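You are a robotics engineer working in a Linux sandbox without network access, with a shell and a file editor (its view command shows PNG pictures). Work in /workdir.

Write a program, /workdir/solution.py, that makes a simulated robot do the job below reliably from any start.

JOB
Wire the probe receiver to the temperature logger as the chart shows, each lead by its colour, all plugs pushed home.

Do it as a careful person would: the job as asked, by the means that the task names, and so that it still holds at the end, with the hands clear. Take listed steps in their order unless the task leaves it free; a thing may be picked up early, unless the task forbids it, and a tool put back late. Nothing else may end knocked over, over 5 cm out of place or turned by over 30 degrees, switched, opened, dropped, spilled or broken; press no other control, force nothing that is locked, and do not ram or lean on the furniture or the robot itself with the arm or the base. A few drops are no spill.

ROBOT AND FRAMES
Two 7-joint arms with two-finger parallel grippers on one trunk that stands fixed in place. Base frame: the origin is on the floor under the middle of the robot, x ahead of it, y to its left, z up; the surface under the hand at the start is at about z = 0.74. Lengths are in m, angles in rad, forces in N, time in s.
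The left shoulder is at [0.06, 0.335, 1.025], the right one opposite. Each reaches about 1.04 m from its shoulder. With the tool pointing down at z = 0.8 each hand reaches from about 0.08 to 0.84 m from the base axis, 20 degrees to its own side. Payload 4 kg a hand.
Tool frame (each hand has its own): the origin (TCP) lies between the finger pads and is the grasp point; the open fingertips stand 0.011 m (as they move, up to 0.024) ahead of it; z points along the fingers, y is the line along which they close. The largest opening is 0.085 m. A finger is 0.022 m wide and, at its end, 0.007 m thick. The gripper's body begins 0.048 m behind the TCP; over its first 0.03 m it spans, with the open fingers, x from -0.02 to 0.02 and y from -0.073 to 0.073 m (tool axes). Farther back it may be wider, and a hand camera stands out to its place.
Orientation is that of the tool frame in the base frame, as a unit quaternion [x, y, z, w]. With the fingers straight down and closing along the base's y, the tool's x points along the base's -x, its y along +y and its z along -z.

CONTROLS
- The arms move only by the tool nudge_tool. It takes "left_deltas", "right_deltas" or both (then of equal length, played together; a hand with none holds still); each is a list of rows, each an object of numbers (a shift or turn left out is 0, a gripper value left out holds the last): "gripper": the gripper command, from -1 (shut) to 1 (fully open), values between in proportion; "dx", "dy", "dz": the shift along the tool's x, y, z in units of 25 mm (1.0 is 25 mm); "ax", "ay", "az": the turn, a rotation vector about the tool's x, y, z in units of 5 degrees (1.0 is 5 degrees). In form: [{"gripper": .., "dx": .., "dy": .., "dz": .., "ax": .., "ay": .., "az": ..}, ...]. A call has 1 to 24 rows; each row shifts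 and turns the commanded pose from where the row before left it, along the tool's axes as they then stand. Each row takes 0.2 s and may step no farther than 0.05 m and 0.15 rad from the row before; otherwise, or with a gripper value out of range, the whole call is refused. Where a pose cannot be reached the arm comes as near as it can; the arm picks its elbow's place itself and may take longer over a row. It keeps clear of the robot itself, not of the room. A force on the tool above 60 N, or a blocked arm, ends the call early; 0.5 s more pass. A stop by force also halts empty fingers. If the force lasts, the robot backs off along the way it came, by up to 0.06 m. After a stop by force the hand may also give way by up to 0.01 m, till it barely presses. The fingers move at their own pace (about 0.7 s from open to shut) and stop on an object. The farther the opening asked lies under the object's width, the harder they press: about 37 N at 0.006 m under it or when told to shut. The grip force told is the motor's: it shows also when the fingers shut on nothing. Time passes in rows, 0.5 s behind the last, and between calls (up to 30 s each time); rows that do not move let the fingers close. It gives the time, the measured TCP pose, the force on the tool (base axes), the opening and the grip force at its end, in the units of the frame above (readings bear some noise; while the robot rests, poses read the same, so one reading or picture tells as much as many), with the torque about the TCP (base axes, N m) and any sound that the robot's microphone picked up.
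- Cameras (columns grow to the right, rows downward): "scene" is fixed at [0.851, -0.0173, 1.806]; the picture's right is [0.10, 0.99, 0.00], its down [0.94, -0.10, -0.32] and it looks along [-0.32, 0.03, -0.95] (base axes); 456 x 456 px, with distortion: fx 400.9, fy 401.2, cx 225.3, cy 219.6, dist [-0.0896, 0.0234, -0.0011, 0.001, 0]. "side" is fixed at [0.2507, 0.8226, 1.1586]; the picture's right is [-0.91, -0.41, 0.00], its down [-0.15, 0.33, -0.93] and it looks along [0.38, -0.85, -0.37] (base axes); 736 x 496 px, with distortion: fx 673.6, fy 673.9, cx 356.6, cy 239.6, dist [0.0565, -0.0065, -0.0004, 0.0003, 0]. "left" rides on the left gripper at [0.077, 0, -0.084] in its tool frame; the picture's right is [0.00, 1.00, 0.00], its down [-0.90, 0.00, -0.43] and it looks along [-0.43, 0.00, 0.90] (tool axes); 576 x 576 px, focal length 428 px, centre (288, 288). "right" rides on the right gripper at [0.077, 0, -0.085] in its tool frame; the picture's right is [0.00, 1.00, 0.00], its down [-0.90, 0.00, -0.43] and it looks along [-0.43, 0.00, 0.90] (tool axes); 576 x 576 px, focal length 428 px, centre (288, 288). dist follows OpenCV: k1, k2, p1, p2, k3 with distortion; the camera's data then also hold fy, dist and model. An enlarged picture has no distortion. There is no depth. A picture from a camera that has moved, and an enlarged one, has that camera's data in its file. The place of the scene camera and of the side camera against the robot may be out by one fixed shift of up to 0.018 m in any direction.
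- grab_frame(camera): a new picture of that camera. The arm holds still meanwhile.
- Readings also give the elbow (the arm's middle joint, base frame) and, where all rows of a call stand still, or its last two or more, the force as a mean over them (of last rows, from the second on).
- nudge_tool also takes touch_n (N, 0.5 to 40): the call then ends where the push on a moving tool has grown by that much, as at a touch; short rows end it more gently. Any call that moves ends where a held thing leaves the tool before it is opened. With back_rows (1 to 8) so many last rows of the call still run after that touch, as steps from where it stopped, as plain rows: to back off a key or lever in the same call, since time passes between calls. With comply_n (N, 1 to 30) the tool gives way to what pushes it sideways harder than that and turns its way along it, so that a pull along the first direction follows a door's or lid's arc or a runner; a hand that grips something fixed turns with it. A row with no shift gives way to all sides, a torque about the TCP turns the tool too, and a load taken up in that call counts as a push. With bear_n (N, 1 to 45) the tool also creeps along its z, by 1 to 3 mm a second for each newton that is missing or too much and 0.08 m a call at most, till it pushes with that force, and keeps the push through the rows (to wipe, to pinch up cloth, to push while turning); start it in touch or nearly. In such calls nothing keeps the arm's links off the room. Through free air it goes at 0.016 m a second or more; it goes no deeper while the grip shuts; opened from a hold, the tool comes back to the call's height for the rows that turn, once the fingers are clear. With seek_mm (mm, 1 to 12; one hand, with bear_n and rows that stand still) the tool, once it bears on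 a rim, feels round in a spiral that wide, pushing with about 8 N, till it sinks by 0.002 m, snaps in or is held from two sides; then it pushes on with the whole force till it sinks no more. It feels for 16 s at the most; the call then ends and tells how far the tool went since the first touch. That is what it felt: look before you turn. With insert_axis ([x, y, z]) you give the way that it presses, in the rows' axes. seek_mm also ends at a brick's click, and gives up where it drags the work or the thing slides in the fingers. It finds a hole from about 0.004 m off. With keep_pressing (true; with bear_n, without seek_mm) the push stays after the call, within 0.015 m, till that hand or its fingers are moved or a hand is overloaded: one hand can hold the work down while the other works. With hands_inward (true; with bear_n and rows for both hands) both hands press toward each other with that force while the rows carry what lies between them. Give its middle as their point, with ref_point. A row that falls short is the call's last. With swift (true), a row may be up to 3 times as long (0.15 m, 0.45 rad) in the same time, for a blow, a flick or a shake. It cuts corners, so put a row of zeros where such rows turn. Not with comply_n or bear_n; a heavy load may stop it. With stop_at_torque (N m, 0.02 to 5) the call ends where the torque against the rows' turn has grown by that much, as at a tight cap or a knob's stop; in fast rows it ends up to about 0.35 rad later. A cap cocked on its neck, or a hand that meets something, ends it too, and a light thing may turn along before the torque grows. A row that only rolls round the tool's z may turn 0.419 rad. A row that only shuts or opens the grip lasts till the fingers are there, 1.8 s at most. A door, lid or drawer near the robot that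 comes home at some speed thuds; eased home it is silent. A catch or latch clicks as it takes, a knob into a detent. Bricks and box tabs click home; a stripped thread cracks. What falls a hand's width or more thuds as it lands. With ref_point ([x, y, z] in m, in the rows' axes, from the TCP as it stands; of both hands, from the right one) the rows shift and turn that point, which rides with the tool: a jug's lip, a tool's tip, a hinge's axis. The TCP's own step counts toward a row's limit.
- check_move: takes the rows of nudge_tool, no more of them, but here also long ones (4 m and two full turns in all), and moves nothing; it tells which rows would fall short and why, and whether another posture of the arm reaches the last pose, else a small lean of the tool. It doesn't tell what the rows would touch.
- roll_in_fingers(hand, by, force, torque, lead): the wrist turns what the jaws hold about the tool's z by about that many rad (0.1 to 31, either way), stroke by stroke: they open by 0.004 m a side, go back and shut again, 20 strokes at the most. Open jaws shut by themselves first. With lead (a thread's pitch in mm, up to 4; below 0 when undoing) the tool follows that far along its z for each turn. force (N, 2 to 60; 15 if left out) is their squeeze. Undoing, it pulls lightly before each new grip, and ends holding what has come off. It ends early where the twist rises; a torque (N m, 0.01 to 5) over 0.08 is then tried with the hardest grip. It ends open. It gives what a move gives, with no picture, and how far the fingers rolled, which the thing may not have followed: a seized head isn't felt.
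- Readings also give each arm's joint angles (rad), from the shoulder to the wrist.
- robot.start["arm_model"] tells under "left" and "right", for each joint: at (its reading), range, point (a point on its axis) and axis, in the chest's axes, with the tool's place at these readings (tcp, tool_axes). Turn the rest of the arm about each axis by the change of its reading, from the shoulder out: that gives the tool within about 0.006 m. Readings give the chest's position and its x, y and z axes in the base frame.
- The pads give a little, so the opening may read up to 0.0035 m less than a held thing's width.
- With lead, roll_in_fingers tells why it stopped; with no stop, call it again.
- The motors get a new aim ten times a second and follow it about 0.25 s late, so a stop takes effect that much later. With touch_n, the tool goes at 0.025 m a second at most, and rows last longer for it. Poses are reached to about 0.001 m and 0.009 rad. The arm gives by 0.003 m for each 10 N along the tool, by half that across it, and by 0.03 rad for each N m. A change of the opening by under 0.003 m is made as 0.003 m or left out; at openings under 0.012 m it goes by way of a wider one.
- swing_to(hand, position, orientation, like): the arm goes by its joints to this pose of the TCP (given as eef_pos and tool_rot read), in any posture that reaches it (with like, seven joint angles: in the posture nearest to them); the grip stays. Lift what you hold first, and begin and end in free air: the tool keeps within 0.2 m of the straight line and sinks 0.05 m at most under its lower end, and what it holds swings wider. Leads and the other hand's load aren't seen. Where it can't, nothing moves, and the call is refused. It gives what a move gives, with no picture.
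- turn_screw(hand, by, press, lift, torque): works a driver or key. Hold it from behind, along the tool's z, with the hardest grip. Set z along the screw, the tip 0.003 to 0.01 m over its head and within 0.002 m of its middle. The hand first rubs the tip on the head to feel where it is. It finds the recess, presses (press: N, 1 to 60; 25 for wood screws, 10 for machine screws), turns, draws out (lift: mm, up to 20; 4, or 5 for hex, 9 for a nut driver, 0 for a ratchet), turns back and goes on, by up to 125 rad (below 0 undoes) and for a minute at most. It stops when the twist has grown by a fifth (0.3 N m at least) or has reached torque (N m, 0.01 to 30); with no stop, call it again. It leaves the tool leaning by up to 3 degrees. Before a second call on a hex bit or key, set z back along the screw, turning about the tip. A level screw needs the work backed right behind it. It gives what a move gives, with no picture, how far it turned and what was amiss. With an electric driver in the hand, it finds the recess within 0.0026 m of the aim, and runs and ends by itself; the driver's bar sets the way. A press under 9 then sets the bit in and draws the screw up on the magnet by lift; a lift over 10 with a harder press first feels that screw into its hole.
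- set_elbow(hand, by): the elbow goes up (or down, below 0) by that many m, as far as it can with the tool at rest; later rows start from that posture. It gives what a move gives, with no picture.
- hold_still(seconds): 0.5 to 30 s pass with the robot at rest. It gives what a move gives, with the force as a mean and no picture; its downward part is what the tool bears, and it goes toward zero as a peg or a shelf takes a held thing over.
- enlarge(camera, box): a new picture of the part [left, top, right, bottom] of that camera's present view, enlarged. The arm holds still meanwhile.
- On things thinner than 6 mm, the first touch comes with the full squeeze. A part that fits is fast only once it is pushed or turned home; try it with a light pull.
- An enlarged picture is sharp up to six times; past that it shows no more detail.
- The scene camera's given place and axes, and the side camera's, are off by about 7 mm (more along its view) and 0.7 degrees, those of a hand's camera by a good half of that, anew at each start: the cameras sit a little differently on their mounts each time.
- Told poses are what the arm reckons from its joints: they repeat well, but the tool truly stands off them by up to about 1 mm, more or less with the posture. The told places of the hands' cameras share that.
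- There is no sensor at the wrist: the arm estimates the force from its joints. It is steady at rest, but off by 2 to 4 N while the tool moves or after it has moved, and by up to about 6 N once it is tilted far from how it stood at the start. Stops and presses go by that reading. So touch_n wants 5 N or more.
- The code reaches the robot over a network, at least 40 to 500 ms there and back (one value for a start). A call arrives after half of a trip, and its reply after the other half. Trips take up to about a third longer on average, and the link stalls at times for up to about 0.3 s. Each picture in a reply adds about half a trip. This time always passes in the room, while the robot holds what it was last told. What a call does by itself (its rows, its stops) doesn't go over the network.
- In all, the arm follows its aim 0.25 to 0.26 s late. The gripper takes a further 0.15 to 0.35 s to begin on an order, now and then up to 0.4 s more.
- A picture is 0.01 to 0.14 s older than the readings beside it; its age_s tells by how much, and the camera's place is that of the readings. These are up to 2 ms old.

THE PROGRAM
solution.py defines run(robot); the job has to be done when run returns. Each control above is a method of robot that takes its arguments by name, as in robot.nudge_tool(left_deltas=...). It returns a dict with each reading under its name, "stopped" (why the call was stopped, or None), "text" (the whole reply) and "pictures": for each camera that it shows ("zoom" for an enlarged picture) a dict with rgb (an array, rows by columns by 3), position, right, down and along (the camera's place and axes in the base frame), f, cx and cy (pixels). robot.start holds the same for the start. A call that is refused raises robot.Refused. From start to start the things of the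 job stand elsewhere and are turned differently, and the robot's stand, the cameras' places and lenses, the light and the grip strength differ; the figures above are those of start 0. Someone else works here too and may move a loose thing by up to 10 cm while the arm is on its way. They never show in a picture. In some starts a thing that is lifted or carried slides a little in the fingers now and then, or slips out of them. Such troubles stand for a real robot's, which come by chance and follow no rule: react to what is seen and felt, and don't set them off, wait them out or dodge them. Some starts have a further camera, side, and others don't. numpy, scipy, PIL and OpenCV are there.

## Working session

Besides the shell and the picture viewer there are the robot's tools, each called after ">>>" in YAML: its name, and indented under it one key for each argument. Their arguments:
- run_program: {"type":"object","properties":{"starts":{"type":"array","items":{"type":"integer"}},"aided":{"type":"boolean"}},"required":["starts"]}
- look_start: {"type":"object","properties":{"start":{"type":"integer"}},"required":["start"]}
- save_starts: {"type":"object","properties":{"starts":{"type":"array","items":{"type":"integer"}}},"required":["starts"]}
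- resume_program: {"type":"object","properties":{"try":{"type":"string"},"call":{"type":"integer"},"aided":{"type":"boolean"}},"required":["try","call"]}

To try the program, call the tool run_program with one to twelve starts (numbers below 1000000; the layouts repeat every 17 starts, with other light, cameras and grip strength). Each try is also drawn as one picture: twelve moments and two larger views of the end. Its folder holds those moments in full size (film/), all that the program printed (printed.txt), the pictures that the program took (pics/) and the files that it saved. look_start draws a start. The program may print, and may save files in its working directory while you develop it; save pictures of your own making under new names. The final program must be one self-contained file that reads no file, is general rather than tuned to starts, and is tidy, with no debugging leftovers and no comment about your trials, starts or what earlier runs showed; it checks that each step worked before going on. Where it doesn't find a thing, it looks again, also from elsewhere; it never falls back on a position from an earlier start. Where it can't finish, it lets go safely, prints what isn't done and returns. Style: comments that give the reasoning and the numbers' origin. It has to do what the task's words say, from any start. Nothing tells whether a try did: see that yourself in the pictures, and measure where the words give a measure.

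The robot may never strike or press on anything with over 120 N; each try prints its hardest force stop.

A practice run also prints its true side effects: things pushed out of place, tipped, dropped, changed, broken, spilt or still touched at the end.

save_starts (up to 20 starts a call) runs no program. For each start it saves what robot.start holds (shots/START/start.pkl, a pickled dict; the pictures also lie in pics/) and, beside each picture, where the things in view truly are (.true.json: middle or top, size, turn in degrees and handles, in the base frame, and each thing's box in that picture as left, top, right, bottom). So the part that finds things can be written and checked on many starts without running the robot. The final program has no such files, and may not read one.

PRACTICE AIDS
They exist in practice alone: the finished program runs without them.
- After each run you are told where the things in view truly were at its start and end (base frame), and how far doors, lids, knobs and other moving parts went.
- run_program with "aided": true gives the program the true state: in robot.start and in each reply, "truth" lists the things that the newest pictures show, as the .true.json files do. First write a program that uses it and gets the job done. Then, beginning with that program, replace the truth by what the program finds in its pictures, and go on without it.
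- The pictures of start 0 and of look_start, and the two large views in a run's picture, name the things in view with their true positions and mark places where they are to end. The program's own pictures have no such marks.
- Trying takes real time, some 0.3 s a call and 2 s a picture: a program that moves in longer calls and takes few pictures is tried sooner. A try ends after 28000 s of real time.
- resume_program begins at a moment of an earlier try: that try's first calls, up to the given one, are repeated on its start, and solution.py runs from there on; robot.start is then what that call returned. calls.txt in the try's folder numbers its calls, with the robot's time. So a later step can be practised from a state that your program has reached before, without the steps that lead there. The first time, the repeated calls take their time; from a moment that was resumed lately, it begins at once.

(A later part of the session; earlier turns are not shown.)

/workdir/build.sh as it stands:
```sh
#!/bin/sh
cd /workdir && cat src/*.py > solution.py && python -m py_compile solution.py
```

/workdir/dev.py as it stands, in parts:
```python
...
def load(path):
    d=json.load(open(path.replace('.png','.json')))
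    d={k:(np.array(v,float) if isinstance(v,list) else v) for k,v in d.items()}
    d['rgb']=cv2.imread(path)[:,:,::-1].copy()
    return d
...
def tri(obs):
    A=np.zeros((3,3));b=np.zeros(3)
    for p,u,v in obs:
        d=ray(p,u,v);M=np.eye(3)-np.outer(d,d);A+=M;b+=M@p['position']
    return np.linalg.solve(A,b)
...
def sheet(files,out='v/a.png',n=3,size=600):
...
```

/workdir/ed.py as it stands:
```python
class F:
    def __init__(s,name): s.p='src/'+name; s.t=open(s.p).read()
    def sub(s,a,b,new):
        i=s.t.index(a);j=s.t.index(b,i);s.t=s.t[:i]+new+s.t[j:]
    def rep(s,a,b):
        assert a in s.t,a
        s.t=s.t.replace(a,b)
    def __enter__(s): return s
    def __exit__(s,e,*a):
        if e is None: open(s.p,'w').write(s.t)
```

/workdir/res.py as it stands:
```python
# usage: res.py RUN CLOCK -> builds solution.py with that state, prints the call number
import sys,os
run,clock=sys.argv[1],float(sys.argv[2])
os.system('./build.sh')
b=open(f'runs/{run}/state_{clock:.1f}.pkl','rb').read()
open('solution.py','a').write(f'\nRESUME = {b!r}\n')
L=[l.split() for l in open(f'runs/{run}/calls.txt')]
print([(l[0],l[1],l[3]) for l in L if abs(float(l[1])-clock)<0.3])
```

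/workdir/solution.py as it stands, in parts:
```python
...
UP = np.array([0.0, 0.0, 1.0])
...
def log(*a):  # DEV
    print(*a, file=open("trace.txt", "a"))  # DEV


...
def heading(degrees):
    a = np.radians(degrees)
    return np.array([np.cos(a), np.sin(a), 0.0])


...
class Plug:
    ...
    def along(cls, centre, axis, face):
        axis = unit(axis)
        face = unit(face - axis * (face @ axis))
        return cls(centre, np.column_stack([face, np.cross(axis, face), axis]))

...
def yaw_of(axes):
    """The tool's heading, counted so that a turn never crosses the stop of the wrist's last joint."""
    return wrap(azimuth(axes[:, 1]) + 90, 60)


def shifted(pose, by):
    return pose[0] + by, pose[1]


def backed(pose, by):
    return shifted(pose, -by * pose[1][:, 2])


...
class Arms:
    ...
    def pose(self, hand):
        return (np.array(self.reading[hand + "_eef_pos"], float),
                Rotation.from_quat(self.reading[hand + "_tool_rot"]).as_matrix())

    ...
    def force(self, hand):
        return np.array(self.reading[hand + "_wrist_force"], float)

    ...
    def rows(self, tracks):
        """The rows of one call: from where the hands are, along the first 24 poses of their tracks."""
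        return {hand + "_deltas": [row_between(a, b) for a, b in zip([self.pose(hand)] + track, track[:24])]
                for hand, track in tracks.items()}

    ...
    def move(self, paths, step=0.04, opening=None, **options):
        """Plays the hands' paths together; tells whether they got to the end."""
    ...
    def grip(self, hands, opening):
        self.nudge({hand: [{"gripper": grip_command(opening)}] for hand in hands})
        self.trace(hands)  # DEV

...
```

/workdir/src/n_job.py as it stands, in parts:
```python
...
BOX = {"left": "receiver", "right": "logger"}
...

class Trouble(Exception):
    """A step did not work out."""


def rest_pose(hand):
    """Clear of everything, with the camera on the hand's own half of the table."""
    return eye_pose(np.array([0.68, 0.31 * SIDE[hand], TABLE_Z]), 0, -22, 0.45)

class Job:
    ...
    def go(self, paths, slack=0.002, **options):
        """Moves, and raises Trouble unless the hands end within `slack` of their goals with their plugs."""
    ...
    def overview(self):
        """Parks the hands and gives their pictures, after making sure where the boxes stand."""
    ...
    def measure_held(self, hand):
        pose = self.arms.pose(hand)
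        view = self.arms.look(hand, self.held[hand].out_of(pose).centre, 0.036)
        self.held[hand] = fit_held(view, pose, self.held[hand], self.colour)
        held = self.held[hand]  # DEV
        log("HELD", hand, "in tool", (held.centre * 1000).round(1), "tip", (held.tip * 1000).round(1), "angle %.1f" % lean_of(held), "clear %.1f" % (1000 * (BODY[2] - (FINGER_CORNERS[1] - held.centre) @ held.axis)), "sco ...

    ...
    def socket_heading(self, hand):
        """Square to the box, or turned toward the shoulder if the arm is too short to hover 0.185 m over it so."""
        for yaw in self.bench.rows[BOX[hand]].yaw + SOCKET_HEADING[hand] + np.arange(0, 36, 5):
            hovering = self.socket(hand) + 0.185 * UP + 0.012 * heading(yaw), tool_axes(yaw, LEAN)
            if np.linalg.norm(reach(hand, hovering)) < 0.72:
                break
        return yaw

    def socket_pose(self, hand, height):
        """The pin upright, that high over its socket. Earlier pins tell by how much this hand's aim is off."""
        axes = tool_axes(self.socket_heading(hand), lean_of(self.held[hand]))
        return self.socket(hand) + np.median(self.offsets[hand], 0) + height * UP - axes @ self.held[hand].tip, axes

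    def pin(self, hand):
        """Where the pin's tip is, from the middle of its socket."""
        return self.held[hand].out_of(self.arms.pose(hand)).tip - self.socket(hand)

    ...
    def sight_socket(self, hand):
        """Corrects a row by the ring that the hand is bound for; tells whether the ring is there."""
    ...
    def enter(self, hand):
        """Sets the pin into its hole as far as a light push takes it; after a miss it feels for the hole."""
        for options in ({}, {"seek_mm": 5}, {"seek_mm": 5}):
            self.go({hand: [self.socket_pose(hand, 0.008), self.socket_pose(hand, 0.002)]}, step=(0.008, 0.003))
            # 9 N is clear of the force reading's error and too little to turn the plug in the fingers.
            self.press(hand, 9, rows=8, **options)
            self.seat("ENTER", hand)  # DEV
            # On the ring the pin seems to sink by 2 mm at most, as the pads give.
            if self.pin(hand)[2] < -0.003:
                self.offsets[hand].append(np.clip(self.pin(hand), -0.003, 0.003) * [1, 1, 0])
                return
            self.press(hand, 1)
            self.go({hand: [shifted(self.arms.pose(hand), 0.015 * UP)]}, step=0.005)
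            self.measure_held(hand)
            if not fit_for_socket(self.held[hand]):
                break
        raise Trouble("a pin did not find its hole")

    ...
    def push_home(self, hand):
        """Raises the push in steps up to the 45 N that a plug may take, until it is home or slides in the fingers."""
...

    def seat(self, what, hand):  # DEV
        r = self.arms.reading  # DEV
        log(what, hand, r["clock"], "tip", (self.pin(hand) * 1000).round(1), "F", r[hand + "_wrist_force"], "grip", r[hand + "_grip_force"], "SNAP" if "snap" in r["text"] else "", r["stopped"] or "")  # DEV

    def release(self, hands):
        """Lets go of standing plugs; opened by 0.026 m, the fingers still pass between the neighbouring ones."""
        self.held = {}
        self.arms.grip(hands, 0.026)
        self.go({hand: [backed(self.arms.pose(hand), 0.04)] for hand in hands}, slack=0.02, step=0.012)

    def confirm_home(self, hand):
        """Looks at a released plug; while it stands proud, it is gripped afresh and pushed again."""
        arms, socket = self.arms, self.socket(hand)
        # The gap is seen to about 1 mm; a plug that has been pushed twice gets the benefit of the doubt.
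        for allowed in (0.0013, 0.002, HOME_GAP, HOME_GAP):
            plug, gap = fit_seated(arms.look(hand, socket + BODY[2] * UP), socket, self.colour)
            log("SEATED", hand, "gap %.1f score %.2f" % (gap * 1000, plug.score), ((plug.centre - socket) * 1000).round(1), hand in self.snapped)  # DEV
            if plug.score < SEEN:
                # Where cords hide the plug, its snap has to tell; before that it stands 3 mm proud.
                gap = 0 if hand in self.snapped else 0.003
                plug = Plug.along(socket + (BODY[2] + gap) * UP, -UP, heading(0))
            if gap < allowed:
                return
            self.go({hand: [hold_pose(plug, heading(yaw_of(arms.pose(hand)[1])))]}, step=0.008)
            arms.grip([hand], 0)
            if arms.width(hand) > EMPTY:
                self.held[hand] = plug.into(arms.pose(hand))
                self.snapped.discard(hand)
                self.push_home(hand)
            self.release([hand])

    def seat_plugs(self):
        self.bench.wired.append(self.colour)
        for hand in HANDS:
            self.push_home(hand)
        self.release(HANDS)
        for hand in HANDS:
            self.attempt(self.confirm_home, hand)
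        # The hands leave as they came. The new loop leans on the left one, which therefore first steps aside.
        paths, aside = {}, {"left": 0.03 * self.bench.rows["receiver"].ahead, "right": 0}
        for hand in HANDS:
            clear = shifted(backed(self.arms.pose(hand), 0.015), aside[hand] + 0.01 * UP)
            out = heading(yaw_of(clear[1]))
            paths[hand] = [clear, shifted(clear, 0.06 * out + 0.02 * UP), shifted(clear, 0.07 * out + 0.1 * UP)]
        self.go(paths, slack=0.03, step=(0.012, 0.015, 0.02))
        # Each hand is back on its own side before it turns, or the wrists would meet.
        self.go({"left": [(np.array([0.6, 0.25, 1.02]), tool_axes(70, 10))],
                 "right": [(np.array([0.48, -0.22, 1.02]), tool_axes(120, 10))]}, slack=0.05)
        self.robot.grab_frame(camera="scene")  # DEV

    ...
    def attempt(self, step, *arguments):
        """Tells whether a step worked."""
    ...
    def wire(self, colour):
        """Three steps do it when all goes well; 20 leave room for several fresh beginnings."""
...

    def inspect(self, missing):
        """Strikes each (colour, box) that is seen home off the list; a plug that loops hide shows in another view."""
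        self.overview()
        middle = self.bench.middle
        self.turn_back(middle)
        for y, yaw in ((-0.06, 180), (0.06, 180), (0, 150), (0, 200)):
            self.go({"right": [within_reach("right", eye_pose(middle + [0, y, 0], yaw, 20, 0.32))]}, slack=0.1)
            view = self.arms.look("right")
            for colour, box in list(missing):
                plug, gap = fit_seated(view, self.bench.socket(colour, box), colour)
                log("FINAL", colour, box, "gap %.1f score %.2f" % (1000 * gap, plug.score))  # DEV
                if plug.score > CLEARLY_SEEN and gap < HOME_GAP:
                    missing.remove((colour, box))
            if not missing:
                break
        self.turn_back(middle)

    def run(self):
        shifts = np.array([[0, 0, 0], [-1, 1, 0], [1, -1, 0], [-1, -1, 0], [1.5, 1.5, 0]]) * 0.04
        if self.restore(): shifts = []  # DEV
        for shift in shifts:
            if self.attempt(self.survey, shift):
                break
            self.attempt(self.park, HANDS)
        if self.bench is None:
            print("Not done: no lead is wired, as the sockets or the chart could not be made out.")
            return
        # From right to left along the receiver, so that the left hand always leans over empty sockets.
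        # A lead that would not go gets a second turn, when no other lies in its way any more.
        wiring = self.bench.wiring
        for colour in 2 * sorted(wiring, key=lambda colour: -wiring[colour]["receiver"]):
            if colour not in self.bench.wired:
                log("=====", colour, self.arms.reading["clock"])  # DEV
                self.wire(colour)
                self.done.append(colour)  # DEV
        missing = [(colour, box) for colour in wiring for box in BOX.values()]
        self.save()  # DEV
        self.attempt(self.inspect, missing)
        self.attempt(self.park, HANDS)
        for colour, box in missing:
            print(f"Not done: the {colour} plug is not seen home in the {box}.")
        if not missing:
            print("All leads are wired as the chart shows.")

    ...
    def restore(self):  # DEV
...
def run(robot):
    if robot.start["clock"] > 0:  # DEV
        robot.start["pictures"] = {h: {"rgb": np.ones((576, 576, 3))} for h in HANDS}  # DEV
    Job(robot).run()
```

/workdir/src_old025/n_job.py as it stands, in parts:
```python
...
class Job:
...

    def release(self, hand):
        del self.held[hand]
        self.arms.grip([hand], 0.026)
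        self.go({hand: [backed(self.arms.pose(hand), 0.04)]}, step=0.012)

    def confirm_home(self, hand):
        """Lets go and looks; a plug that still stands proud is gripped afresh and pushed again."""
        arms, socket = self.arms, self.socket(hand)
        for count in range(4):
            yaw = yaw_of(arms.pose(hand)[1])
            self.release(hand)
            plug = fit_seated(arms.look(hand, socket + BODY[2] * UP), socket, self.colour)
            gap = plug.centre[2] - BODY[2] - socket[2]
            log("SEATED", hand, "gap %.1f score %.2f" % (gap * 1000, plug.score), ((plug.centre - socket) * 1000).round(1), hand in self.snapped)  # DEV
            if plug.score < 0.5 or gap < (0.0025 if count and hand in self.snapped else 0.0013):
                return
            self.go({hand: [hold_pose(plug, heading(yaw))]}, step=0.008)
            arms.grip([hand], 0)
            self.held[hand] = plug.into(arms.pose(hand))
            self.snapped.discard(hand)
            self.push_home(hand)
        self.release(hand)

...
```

View /workdir/v/a.png

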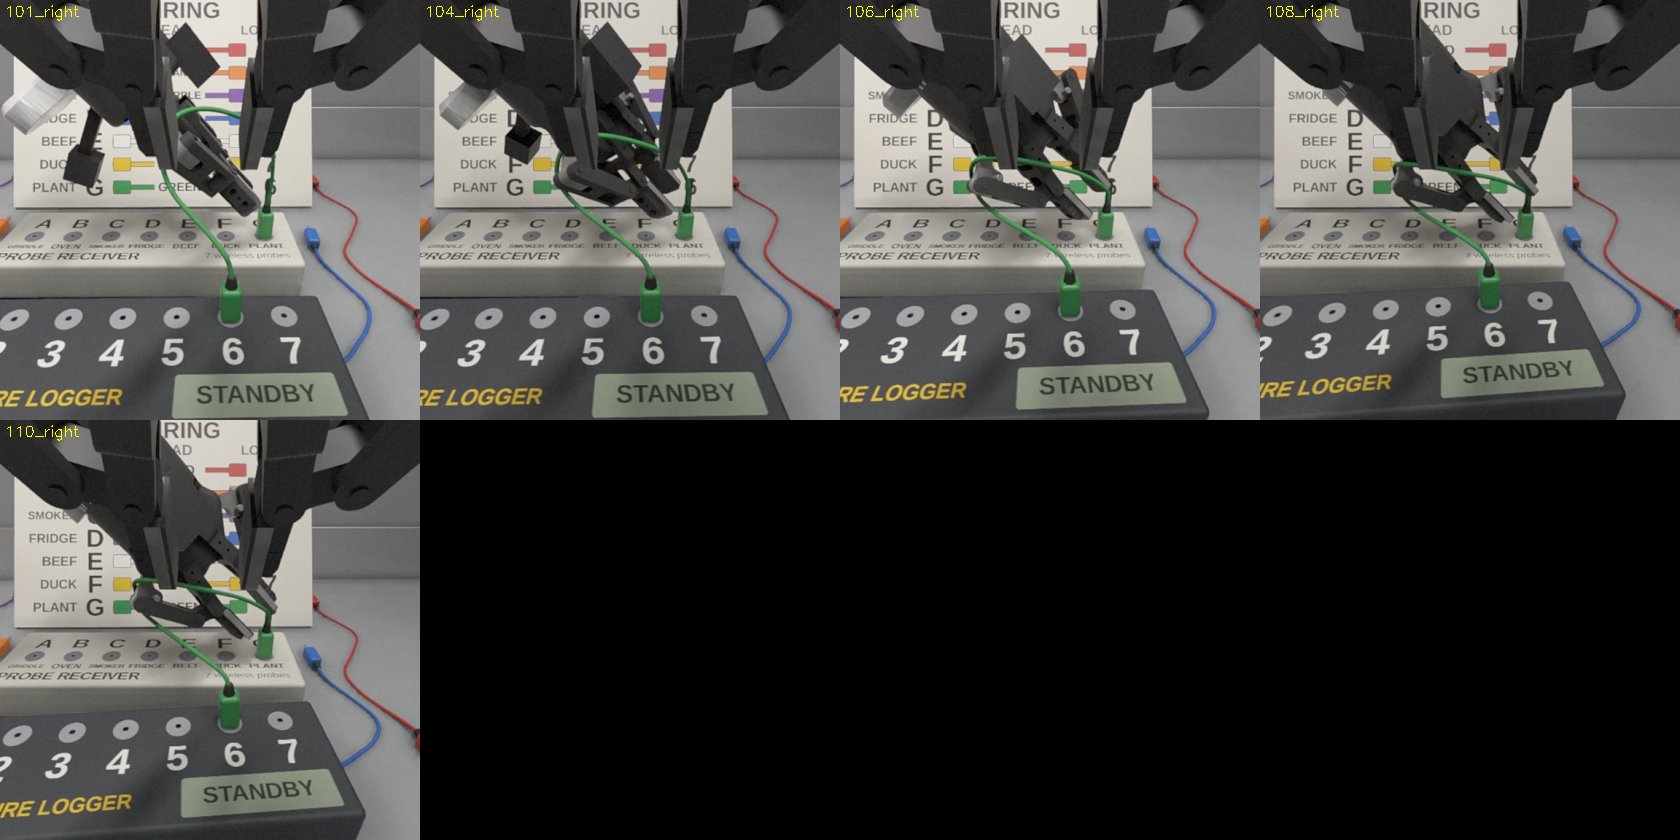

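```bash
cd /workdir; python - <<'EOF'
from ed import F
with F('n_job.py') as f:
    f.rep('''class Trouble(Exception):
    """A step did not work out."""
''','''class Trouble(Exception):
    """A step did not work out."""


class Caught(Exception):
    """A hand cannot move any more without dragging the boxes along."""
''')
    f.rep('''            # On the ring the pin seems to sink by 2 mm at most, as the pads give.
            if self.pin(hand)[2] < -0.003:
''','''            # On the ring the pin seems to sink by 2 mm at most, as the pads give; at 0.019 m the fingers meet the box.
            if self.pin(hand)[2] < -0.022:
                raise Trouble("the box is not where it was seen")
            if self.pin(hand)[2] < -0.003:
''')
    f.rep('self.seat("','self.note("')
    f.rep('def seat(self, what, hand):  # DEV','def note(self, what, hand):  # DEV')
    f.sub('    def release(self, hands):','    def confirm_home','''    def release(self, hand):
        """Lets go of a standing plug; opened by 0.026 m, the fingers still pass between the neighbouring ones."""
        self.held.pop(hand, None)
        self.arms.grip([hand], 0.026)
        self.go({hand: [backed(self.arms.pose(hand), 0.04)]}, slack=0.02, step=0.012)

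''')
    f.rep('self.release([hand])','self.release(hand)')
    f.sub('    def seat_plugs(self):','        # Each hand is back on its own side','''    def seat(self, hand):
        self.push_home(hand)
        self.release(hand)
        self.attempt(self.confirm_home, hand)

    def leave(self, hand, **options):
        """Takes an empty hand out the way it came; tells whether it got away, and if not returns to where it was."""
        # The new loop leans on the left hand, which therefore first steps aside.
        begin, aside = self.arms.pose(hand), (hand == "left") * 0.03 * self.bench.rows["receiver"].ahead
        clear, out = shifted(backed(begin, 0.015), aside + 0.01 * UP), heading(yaw_of(begin[1]))
        self.arms.move({hand: [clear, shifted(clear, 0.06 * out + 0.02 * UP)]}, step=0.012, **options)
        held_back = self.arms.reading["stopped"]
        log("LEAVE", hand, self.colour, self.arms.reading["clock"], self.arms.pose(hand)[0] - begin[0], self.arms.force(hand), held_back)  # DEV
        if held_back: self.robot.grab_frame(camera="scene")  # DEV
        self.go({hand: [begin if held_back else shifted(clear, 0.07 * out + 0.1 * UP)]}, slack=0.03, step=0.02)
        return not held_back

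    def lift_loop(self):
        """Lifts the new loop off the left hand's knuckle by its logger end; tells whether that hand then got away."""
        hovering, front = self.socket_pose("right", 0.03), 0.05 * heading(self.socket_heading("right"))
        # That high, the cord passes over the knuckle; the plugs are then under 0.2 m apart, so it is not taut.
        lifted = shifted(hovering, front + 0.06 * UP - 0.02 * self.bench.rows["logger"].left)
        self.go({"right": [hovering, lifted]}, slack=0.04, step=(0.006, 0.012))
        self.robot.grab_frame(camera="scene")  # DEV
        free = self.leave("left", touch_n=10)
        self.go({"right": [shifted(hovering, front), hovering]}, slack=0.004, step=0.012)
        self.sight_socket("right")
        self.measure_held("right")
        self.enter("right")
        return free

    def seat_plugs(self):
        """Pushes both plugs home, the left one first, and takes the hands away.

        The loop may have fallen behind a knuckle of the left hand. So that hand leaves while the other plug can
        still be lifted, and stops at a pull of 6 N: clear of the force reading's error, too little to drag a box.
        """
        self.bench.wired.append(self.colour)
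        self.seat("left")
        free = self.leave("left", touch_n=6) or self.lift_loop()
        self.seat("right")
        self.leave("right")
        if not free:
            raise Caught(f"the {self.colour} lead is caught on the left hand")
''')
    f.sub('        # From right to left along the receiver','        missing = [(colour','''        try:
            self.wire_all()
        except Caught as caught:
            print(f"Not done: {caught}, and only these are plugged in: {', '.join(self.bench.wired)}.")
            return
''')
    f.rep('for colour in wiring for box in BOX.values()]','for colour in self.bench.wiring for box in BOX.values()]')
    f.rep('''    def inspect(self, missing):''','''    def wire_all(self):
        """From right to left along the receiver, so that the left hand always leans over empty sockets."""
        bench, failures = self.bench, 0
        # A lead that would not go gets a second turn, when no other lies in its way any more. After three
        # failures running something is amiss that further handling would only make worse.
        for colour in 2 * sorted(bench.wiring, key=lambda colour: -bench.wiring[colour]["receiver"]):
            if colour not in bench.wired and failures < 3:
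                log("=====", colour, self.arms.reading["clock"])  # DEV
                self.wire(colour)
                self.done.append(colour)  # DEV
                failures = 0 if colour in bench.wired else failures + 1

    def inspect(self, missing):''')
EOF
python res.py 033_start32 100.4; awk '$2>118 && $2<125' runs/033_start32/calls.txt
python - <<'EOF'
s=open('/workdir/solution.py').read()
s=s.replace("    Job(robot).run()\n","    job = Job(robot)\n    job.restore()\n    job.colour = 'green'\n    job.station = np.array([0.44, 0.02, 0.74])\n    job.seat_plugs()\n    job.overview()\n    print(open('trace.txt').read()[-6000:])\n")
open('/workdir/solution.py','w').write(s)
EOF
```

```text
[('48', '100.4', 'nudge_tool'), ('49', '100.5', 'enlarge')]
62 118.4 s nudge_tool
63 120.2 s nudge_tool
64 122.5 s nudge_tool
65 124.1 s nudge_tool
```

>>> resume_program:
  try: "033_start32"
  call: 64

```text
start 32: the program ran to its end; ended at 163 s after 25 calls; force stops 0; side effects: none; picture: runs/036_start32/film.png
truly, at the start (base frame, m): red lead middle [0.772, -0.289, 0.742]; red plug middle [0.923, -0.284, 0.747], turned -88.0 degrees; red plug middle [0.62, -0.294, 0.747], turned -88.0 degrees; orange lead middle [0.635, 0.141, 0.742]; orange plug middle [0.786, 0.148, 0.747], turned -87.0 degrees; orange plug middle [0.483, 0.134, 0.747], turned -87.0 degrees; purple lead middle [0.814, 0.23, 0.742]; purple plug middle [0.964, 0.211, 0.747], turned -97.0 degrees; purple plug middle [0.663, 0.25, 0.747], turned -98.0 degrees; blue lead middle [0.609, -0.224, 0.742]; blue plug middle [0.76, -0.235, 0.747], turned -94.0 degrees; blue plug middle [0.458, -0.212, 0.747], turned -95.0 degrees; white lead middle [0.584, 0.391, 0.742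]; white plug middle [0.724, 0.448, 0.747], turned -68.0 degrees; white plug middle [0.443, 0.335, 0.747], turned -68.0 degrees; yellow lead middle [0.663, 0.216, 0.742]
truly, at the end (base frame, m): red lead middle [0.772, -0.289, 0.742]; red plug middle [0.923, -0.284, 0.747], turned -88.0 degrees; red plug middle [0.62, -0.294, 0.747], turned -88.0 degrees; orange lead middle [0.635, 0.141, 0.742]; orange plug middle [0.786, 0.148, 0.747], turned -87.0 degrees; orange plug middle [0.483, 0.134, 0.747], turned -87.0 degrees; purple lead middle [0.814, 0.23, 0.742]; purple plug middle [0.964, 0.211, 0.747], turned -97.0 degrees; purple plug middle [0.663, 0.25, 0.747], turned -98.0 degrees; blue lead middle [0.609, -0.224, 0.742]; blue plug middle [0.76, -0.235, 0.747], turned -94.0 degrees; blue plug middle [0.458, -0.212, 0.747], turned -95.0 degrees; white lead middle [0.584, 0.391, 0.742]; white plug middle [0.724, 0.448, 0.747], turned -68.0 degrees; white plug middle [0.443, 0.335, 0.747], turned -68.0 degrees; yellow lead middle [0.663, 0.216, 0.742]
ft 128.2 tip [ -0.5  -0.5 -14.2] F [-1.0, -2.9, 4.3] grip 25.8  
   t 130.0 left [ 0.7103 -0.1608  0.8106]  F [0.3, -1.9, 0.8] w 0.0259 q [ 0.41  1.26 -0.06  0.66 -0.71  0.96 -1.72]
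   t 131.6 left [ 0.709  -0.134   0.8385] [ 0.9  0.5 -2.2] F [0.3, -4.0, -0.2] w 0.0259 q [ 0.37  1.19 -0.06  0.74 -0.7   0.98 -1.7 ]
   pic 1
SEATED left gap -0.2 score 0.98 [ 0.  -0.5 13.8] True
   t 136.7 left [ 0.7327 -0.0639  0.8795] [-0.5  0.7 -0.4] F [1.8, -4.1, -0.4] w 0.0259 q [ 0.26  1.14 -0.06  0.72 -0.69  1.1  -1.67]
LEAVE left green 136.7 [0.0237 0.0701 0.041 ] [ 1.8 -4.1 -0.4] None
   t 138.3 left [ 0.7329 -0.0541  0.9597] [ 0.5  0.5 -0.2] F [1.1, -2.9, -1.4] w 0.0259 q [ 0.26  1.07 -0.04  0.61 -0.67  1.25 -1.78]
PUSH 13 right 139.9 tip [ 2.3  1.5 -8.8] F [-2.9, -0.7, 12.6] grip 25.7  
PUSH 18 right 141.6 tip [ 2.3  1.3 -9.6] F [-3.9, -1.2, 17.0] grip 26.5  
PUSH 23 right 143.2 tip [  2.5   1.5 -13.6] F [-2.7, -1.4, 22.4] grip 25.4 SNAP 
PUSH 28 right 144.8 tip [  2.7   1.6 -13.8] F [-3.4, -2.1, 28.4] grip 25.9  
   t 145.6 right [ 0.5885 -0.126   0.8115] [-4.3 -2.3 -3.5] F [-7.5, -3.6, 25.2] w 0.014 q [ 0.37  0.77 -0.29  2.1   2.2   0.69  0.52]
RELAX right 147.3 tip [  3.3   1.6 -13.6] F [-0.6, -1.3, 3.6] grip 25.6  
   t 148.5 right [ 0.5888 -0.1266  0.8105]  F [0.4, -1.9, 0.8] w 0.0259 q [ 0.37  0.76 -0.28  2.08  2.15  0.64  0.57]
   t 149.9 right [ 0.5612 -0.127   0.8398] [-0.6 -0.5 -0.2] F [0.8, -1.4, 0.3] w 0.0259 q [ 0.4   0.66 -0.28  2.15  2.07  0.63  0.61]
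   pic 2
SEATED right gap 0.8 score 0.98 [ 0.7  0.7 14.8] True
   t 152.6 right [ 0.491  -0.1266  0.881 ] [-0.1  0.6  0.1] F [1.2, -1.3, 1.9] w 0.0259 q [ 0.49  0.49 -0.32  2.3   1.9   0.66  0.63]
LEAVE right green 152.6 [-0.0702  0.0004  0.0412] [ 1.2 -1.3  1.9] None
   t 154.2 right [ 0.4816 -0.1264  0.9611] [0.5 0.9 0.2] F [0.0, -1.7, 1.2] w 0.0259 q [ 0.48  0.26 -0.34  2.22  1.43  0.58  1.14]
   t 157.6 left [0.6009 0.2488 1.0187] [ 0.9 -1.2 -1.3] F [1.2, -0.7, 0.6] w 0.0259 q [ 0.1   0.63  0.1   1.08 -0.23  1.5  -1.22]
   t 157.6 right [ 0.48   -0.2212  1.0196] [ 0.  -1.2 -0.4] F [0.1, -0.4, 0.0] w 0.0259 q [ 0.1   0.33 -0.37  1.59  0.3   1.24  1.55]
   t 162.3 left [0.666  0.3098 1.0828] [-1.3 -0.2  0.3] F [1.7, -0.5, -0.7] w 0.0847 q [-0.02  0.44 -0.09  1.24  0.08  1.08 -0.09]
   t 162.3 right [ 0.6681 -0.3106  1.0829] [ 0.8 -0.6  0.4] F [0.3, -1.1, 1.6] w 0.0847 q [ 0.12  0.44  0.13  1.24 -0.05  1.08 -0.  ]
   pic 3
   pic 4
TRACK receiver match 0.56 moved 0.0
TRACK logger match 0.45 moved 1.0
```

```bash
cd /workdir; python res.py 033_start32 100.4 >/dev/null
python - <<'EOF'
s=open('/workdir/solution.py').read()
s=s.replace("    Job(robot).run()\n",'''    job = Job(robot)
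    job.restore()
    job.colour = 'green'
    job.station = np.array([0.44, 0.02, 0.74])
    a = job.arms
    look = lambda: robot.enlarge(camera="scene", box=[170, 130, 330, 290])
    job.seat("left"); look()
    begin = a.pose("left")
    a.move({"left": [shifted(backed(begin, 0.03), [0, 0.04, 0])]}, step=0.012, touch_n=6)
    print("provoked", a.pose("left")[0] - begin[0], a.reading["stopped"]); look()
    a.move({"left": [begin]}, step=0.02); look()
    print("free", job.lift_loop()); look()
    job.seat("right"); job.leave("right"); look()
    print("".join(l for l in open("trace.txt") if l[:4] in ("LEAV", "ENTE", "SEAT", "RING", "HELD")))
''').replace('self.robot.grab_frame(camera="scene")','self.robot.enlarge(camera="scene", box=[170, 130, 330, 290])')
open('/workdir/solution.py','w').write(s)
EOF
```

```text
(no output)
```

>>> resume_program:
  try: "033_start32"
  call: 64

```text
start 32: the program ran to its end; ended at 170 s after 34 calls; force stops 0; side effects: none; picture: runs/037_start32/film.png
truly, at the start (base frame, m): red lead middle [0.772, -0.289, 0.742]; red plug middle [0.923, -0.284, 0.747], turned -88.0 degrees; red plug middle [0.62, -0.294, 0.747], turned -88.0 degrees; orange lead middle [0.635, 0.141, 0.742]; orange plug middle [0.786, 0.148, 0.747], turned -87.0 degrees; orange plug middle [0.483, 0.134, 0.747], turned -87.0 degrees; purple lead middle [0.814, 0.23, 0.742]; purple plug middle [0.964, 0.211, 0.747], turned -97.0 degrees; purple plug middle [0.663, 0.25, 0.747], turned -98.0 degrees; blue lead middle [0.609, -0.224, 0.742]; blue plug middle [0.76, -0.235, 0.747], turned -94.0 degrees; blue plug middle [0.458, -0.212, 0.747], turned -95.0 degrees; white lead middle [0.584, 0.391, 0.742]; white plug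 middle [0.724, 0.448, 0.747], turned -68.0 degrees; white plug middle [0.443, 0.335, 0.747], turned -68.0 degrees; yellow lead middle [0.663, 0.216, 0.742]
truly, at the end (base frame, m): red lead middle [0.772, -0.289, 0.742]; red plug middle [0.923, -0.284, 0.747], turned -88.0 degrees; red plug middle [0.62, -0.294, 0.747], turned -88.0 degrees; orange lead middle [0.635, 0.141, 0.742]; orange plug middle [0.786, 0.148, 0.747], turned -87.0 degrees; orange plug middle [0.483, 0.134, 0.747], turned -87.0 degrees; purple lead middle [0.814, 0.23, 0.742]; purple plug middle [0.964, 0.211, 0.747], turned -97.0 degrees; purple plug middle [0.663, 0.25, 0.747], turned -98.0 degrees; blue lead middle [0.609, -0.224, 0.742]; blue plug middle [0.76, -0.235, 0.747], turned -94.0 degrees; blue plug middle [0.458, -0.212, 0.747], turned -95.0 degrees; white lead middle [0.584, 0.391, 0.742]; white plug middle [0.724, 0.448, 0.747], turned -68.0 degrees; white plug middle [0.443, 0.335, 0.747], turned -68.0 degrees; yellow lead middle [0.663, 0.216, 0.742]
provoked [-0.0019  0.0591  0.0232] None
free True
SEATED left gap -0.2 score 0.98 [-0.  -0.2 13.8] True
LEAVE left green 144.8 [0.0236 0.0698 0.0412] [ 0.8 -4.5  1.5] None
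RING right [('logger', array([1.2, 0.5, 0. ]))]
HELD right in tool [-4.4  0.2 26.6] tip [14.6  0.3 47.2] angle 42.6 clear 5.5 score 0.92 width 0.014 True
ENTER right 154.1 tip [ 0.2  0.3 -7.1] F [-1.1, -1.8, 6.2] grip 25.6  
SEATED right gap 0.3 score 0.98 [ 0.2  0.1 14.3] True
LEAVE right green 168.5 [-0.0696  0.0012  0.0417] [ 1.  -0.8  0.3] None
```

```bash
cd /workdir; cat > zs.py <<'EOF'
import sys,glob,os,json
from dev import *
fs=sorted(glob.glob(f'runs/{sys.argv[1]}/pics/*zoom.png'),key=lambda f:int(os.path.basename(f).split('_')[0]))
fs=[f for f in fs if json.load(open(f.replace('.png','.json')))['position'][2]>1.5]
sheet(fs[-int(sys.argv[2]):],n=3,size=440)
EOF
python zs.py 037_start32 6
```

```text
(no output)
```

View /workdir/v/a.png

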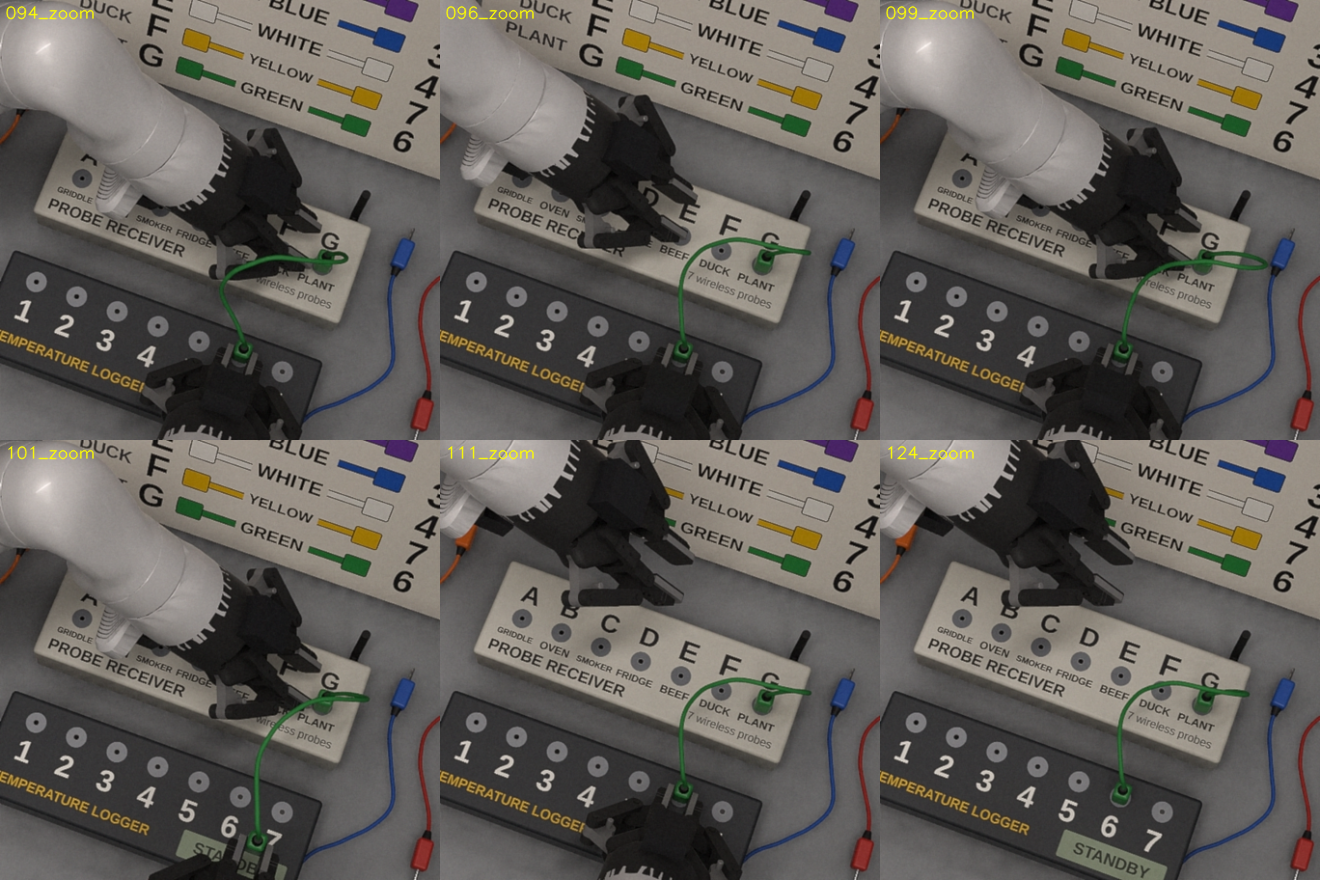

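```bash
cd /workdir; python - <<'EOF'
s=open('/workdir/solution.py').read()
i=s.index('    job.seat("left"); look()');j=s.index('    job.seat("right"); job.leave("right"); look()')
s=s[:i]+'''    job.push_home("left"); look()
    a.grip(["right"], 0.026); robot.hold_still(seconds=1.5); look()
    job.release("left"); a.grip(["right"], 0); look()
    free = job.leave("left", touch_n=6)
    print("first", free)
    if not free:
        print("free", job.lift_loop())
    look()
'''+s[j:]
open('/workdir/solution.py','w').write(s)
EOF
```

```text
(no output)
```

>>> resume_program:
  try: "033_start32"
  call: 64

```text
start 32: the program ran to its end; ended at 160 s after 28 calls; force stops 0; side effects: none; picture: runs/038_start32/film.png
truly, at the start (base frame, m): red lead middle [0.772, -0.289, 0.742]; red plug middle [0.923, -0.284, 0.747], turned -88.0 degrees; red plug middle [0.62, -0.294, 0.747], turned -88.0 degrees; orange lead middle [0.635, 0.141, 0.742]; orange plug middle [0.786, 0.148, 0.747], turned -87.0 degrees; orange plug middle [0.483, 0.134, 0.747], turned -87.0 degrees; purple lead middle [0.814, 0.23, 0.742]; purple plug middle [0.964, 0.211, 0.747], turned -97.0 degrees; purple plug middle [0.663, 0.25, 0.747], turned -98.0 degrees; blue lead middle [0.609, -0.224, 0.742]; blue plug middle [0.76, -0.235, 0.747], turned -94.0 degrees; blue plug middle [0.458, -0.212, 0.747], turned -95.0 degrees; white lead middle [0.584, 0.391, 0.742]; white plug middle [0.724, 0.448, 0.747], turned -68.0 degrees; white plug middle [0.443, 0.335, 0.747], turned -68.0 degrees; yellow lead middle [0.663, 0.216, 0.742]
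truly, at the end (base frame, m): red lead middle [0.772, -0.289, 0.742]; red plug middle [0.923, -0.284, 0.747], turned -88.0 degrees; red plug middle [0.62, -0.294, 0.747], turned -88.0 degrees; orange lead middle [0.635, 0.141, 0.742]; orange plug middle [0.786, 0.148, 0.747], turned -87.0 degrees; orange plug middle [0.483, 0.134, 0.747], turned -87.0 degrees; purple lead middle [0.814, 0.23, 0.742]; purple plug middle [0.964, 0.211, 0.747], turned -97.0 degrees; purple plug middle [0.663, 0.25, 0.747], turned -98.0 degrees; blue lead middle [0.609, -0.224, 0.742]; blue plug middle [0.76, -0.235, 0.747], turned -94.0 degrees; blue plug middle [0.458, -0.212, 0.747], turned -95.0 degrees; white lead middle [0.584, 0.391, 0.742]; white plug middle [0.724, 0.448, 0.747], turned -68.0 degrees; white plug middle [0.443, 0.335, 0.747], turned -68.0 degrees; yellow lead middle [0.663, 0.216, 0.742]
first True
LEAVE left green 141.0 [0.0244 0.0697 0.0423] [-0.7 -4.4  0.4] None
SEATED right gap 0.8 score 0.98 [ 1.   0.4 14.8] True
LEAVE right green 158.5 [-0.0695 -0.0007  0.0406] [ 1.2 -1.4  0.9] None
```

```bash
cd /workdir; python zs.py 038_start32 7
```

```text
(no output)
```

View /workdir/v/a.png

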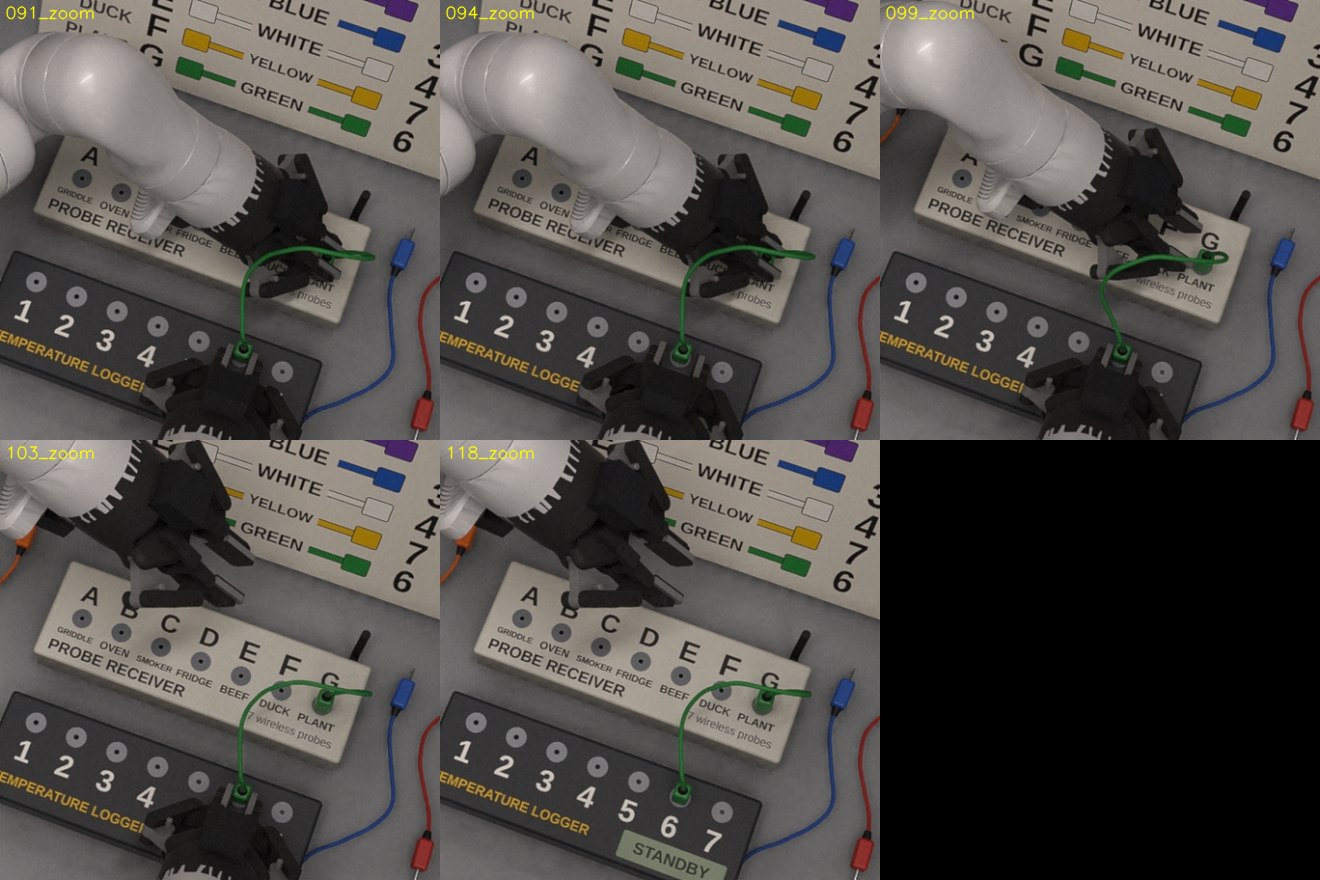

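```bash
cd /workdir; python - <<'EOF'
s=open('/workdir/solution.py').read()
i=s.index('    job.push_home("left"); look()');j=s.index('    free = job.leave("left", touch_n=6)')
s=s[:i]+'''    job.push_home("left")
    a.grip(["left"], 0.026)
    p = a.pose("left")
    a.move({"left": [backed(p, 0.022), shifted(backed(p, 0.028), [-0.025, 0, 0]), shifted(backed(p, 0.04), [-0.025, 0.012, 0])]}, step=0.008); look()
    a.move({"left": [backed(p, 0.04)]}, step=0.008); look()
    del job.held["left"]
'''+s[j:]
open('/workdir/solution.py','w').write(s)
EOF
```

```text
(no output)
```

>>> resume_program:
  try: "033_start32"
  call: 64

```text
start 32: the program ran to its end; ended at 157 s after 24 calls; force stops 0; side effects: none; picture: runs/039_start32/film.png
truly, at the start (base frame, m): red lead middle [0.772, -0.289, 0.742]; red plug middle [0.923, -0.284, 0.747], turned -88.0 degrees; red plug middle [0.62, -0.294, 0.747], turned -88.0 degrees; orange lead middle [0.635, 0.141, 0.742]; orange plug middle [0.786, 0.148, 0.747], turned -87.0 degrees; orange plug middle [0.483, 0.134, 0.747], turned -87.0 degrees; purple lead middle [0.814, 0.23, 0.742]; purple plug middle [0.964, 0.211, 0.747], turned -97.0 degrees; purple plug middle [0.663, 0.25, 0.747], turned -98.0 degrees; blue lead middle [0.609, -0.224, 0.742]; blue plug middle [0.76, -0.235, 0.747], turned -94.0 degrees; blue plug middle [0.458, -0.212, 0.747], turned -95.0 degrees; white lead middle [0.584, 0.391, 0.742]; white plug middle [0.724, 0.448, 0.747], turned -68.0 degrees; white plug middle [0.443, 0.335, 0.747], turned -68.0 degrees; yellow lead middle [0.663, 0.216, 0.742]
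truly, at the end (base frame, m): red lead middle [0.772, -0.289, 0.742]; red plug middle [0.923, -0.284, 0.747], turned -88.0 degrees; red plug middle [0.62, -0.294, 0.747], turned -88.0 degrees; orange lead middle [0.635, 0.141, 0.742]; orange plug middle [0.786, 0.148, 0.747], turned -87.0 degrees; orange plug middle [0.483, 0.134, 0.747], turned -87.0 degrees; purple lead middle [0.814, 0.23, 0.742]; purple plug middle [0.964, 0.211, 0.747], turned -97.0 degrees; purple plug middle [0.663, 0.25, 0.747], turned -98.0 degrees; blue lead middle [0.609, -0.224, 0.742]; blue plug middle [0.76, -0.235, 0.747], turned -94.0 degrees; blue plug middle [0.458, -0.212, 0.747], turned -95.0 degrees; white lead middle [0.584, 0.391, 0.742]; white plug middle [0.724, 0.448, 0.747], turned -68.0 degrees; white plug middle [0.443, 0.335, 0.747], turned -68.0 degrees; yellow lead middle [0.663, 0.216, 0.742]
first True
LEAVE left green 138.7 [0.0249 0.0692 0.0413] [ 2.2 -3.6  0.3] None
SEATED right gap 0.8 score 0.98 [ 0.7  0.5 14.8] True
LEAVE right green 154.9 [-0.0707 -0.0004  0.0417] [ 1.9 -1.  -0.3] None
```

```bash
cd /workdir; python zs.py 039_start32 6
```

```text
(no output)
```

View /workdir/v/a.png

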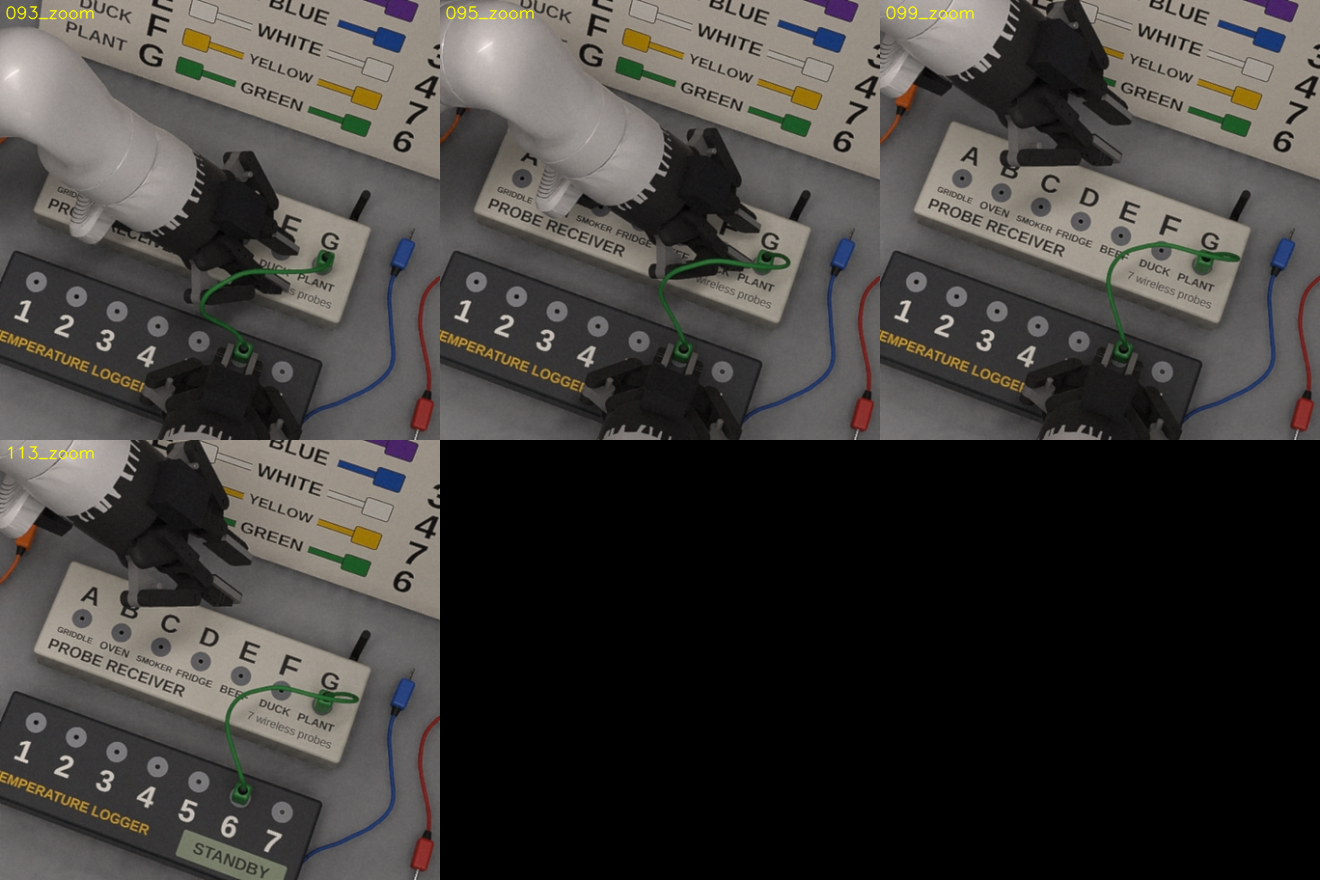

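```bash
cd /workdir; python - <<'EOF'
s=open('/workdir/solution.py').read()
i=s.index('    a.grip(["left"], 0.026)\n    p = a.pose');j=s.index('    free = job.leave("left", touch_n=6)')
s=s[:i]+'''    h = job.socket_pose("right", 0.004)
    a.move({"right": [h, shifted(h, [0, 0.055, 0]), shifted(h, [0.012, 0.06, 0])]}, step=0.008); look()
    job.release("left")
    a.move({"right": [h]}, step=0.008)
    job.enter("right"); look()
'''+s[j:]
open('/workdir/solution.py','w').write(s)
EOF
```

```text
(no output)
```

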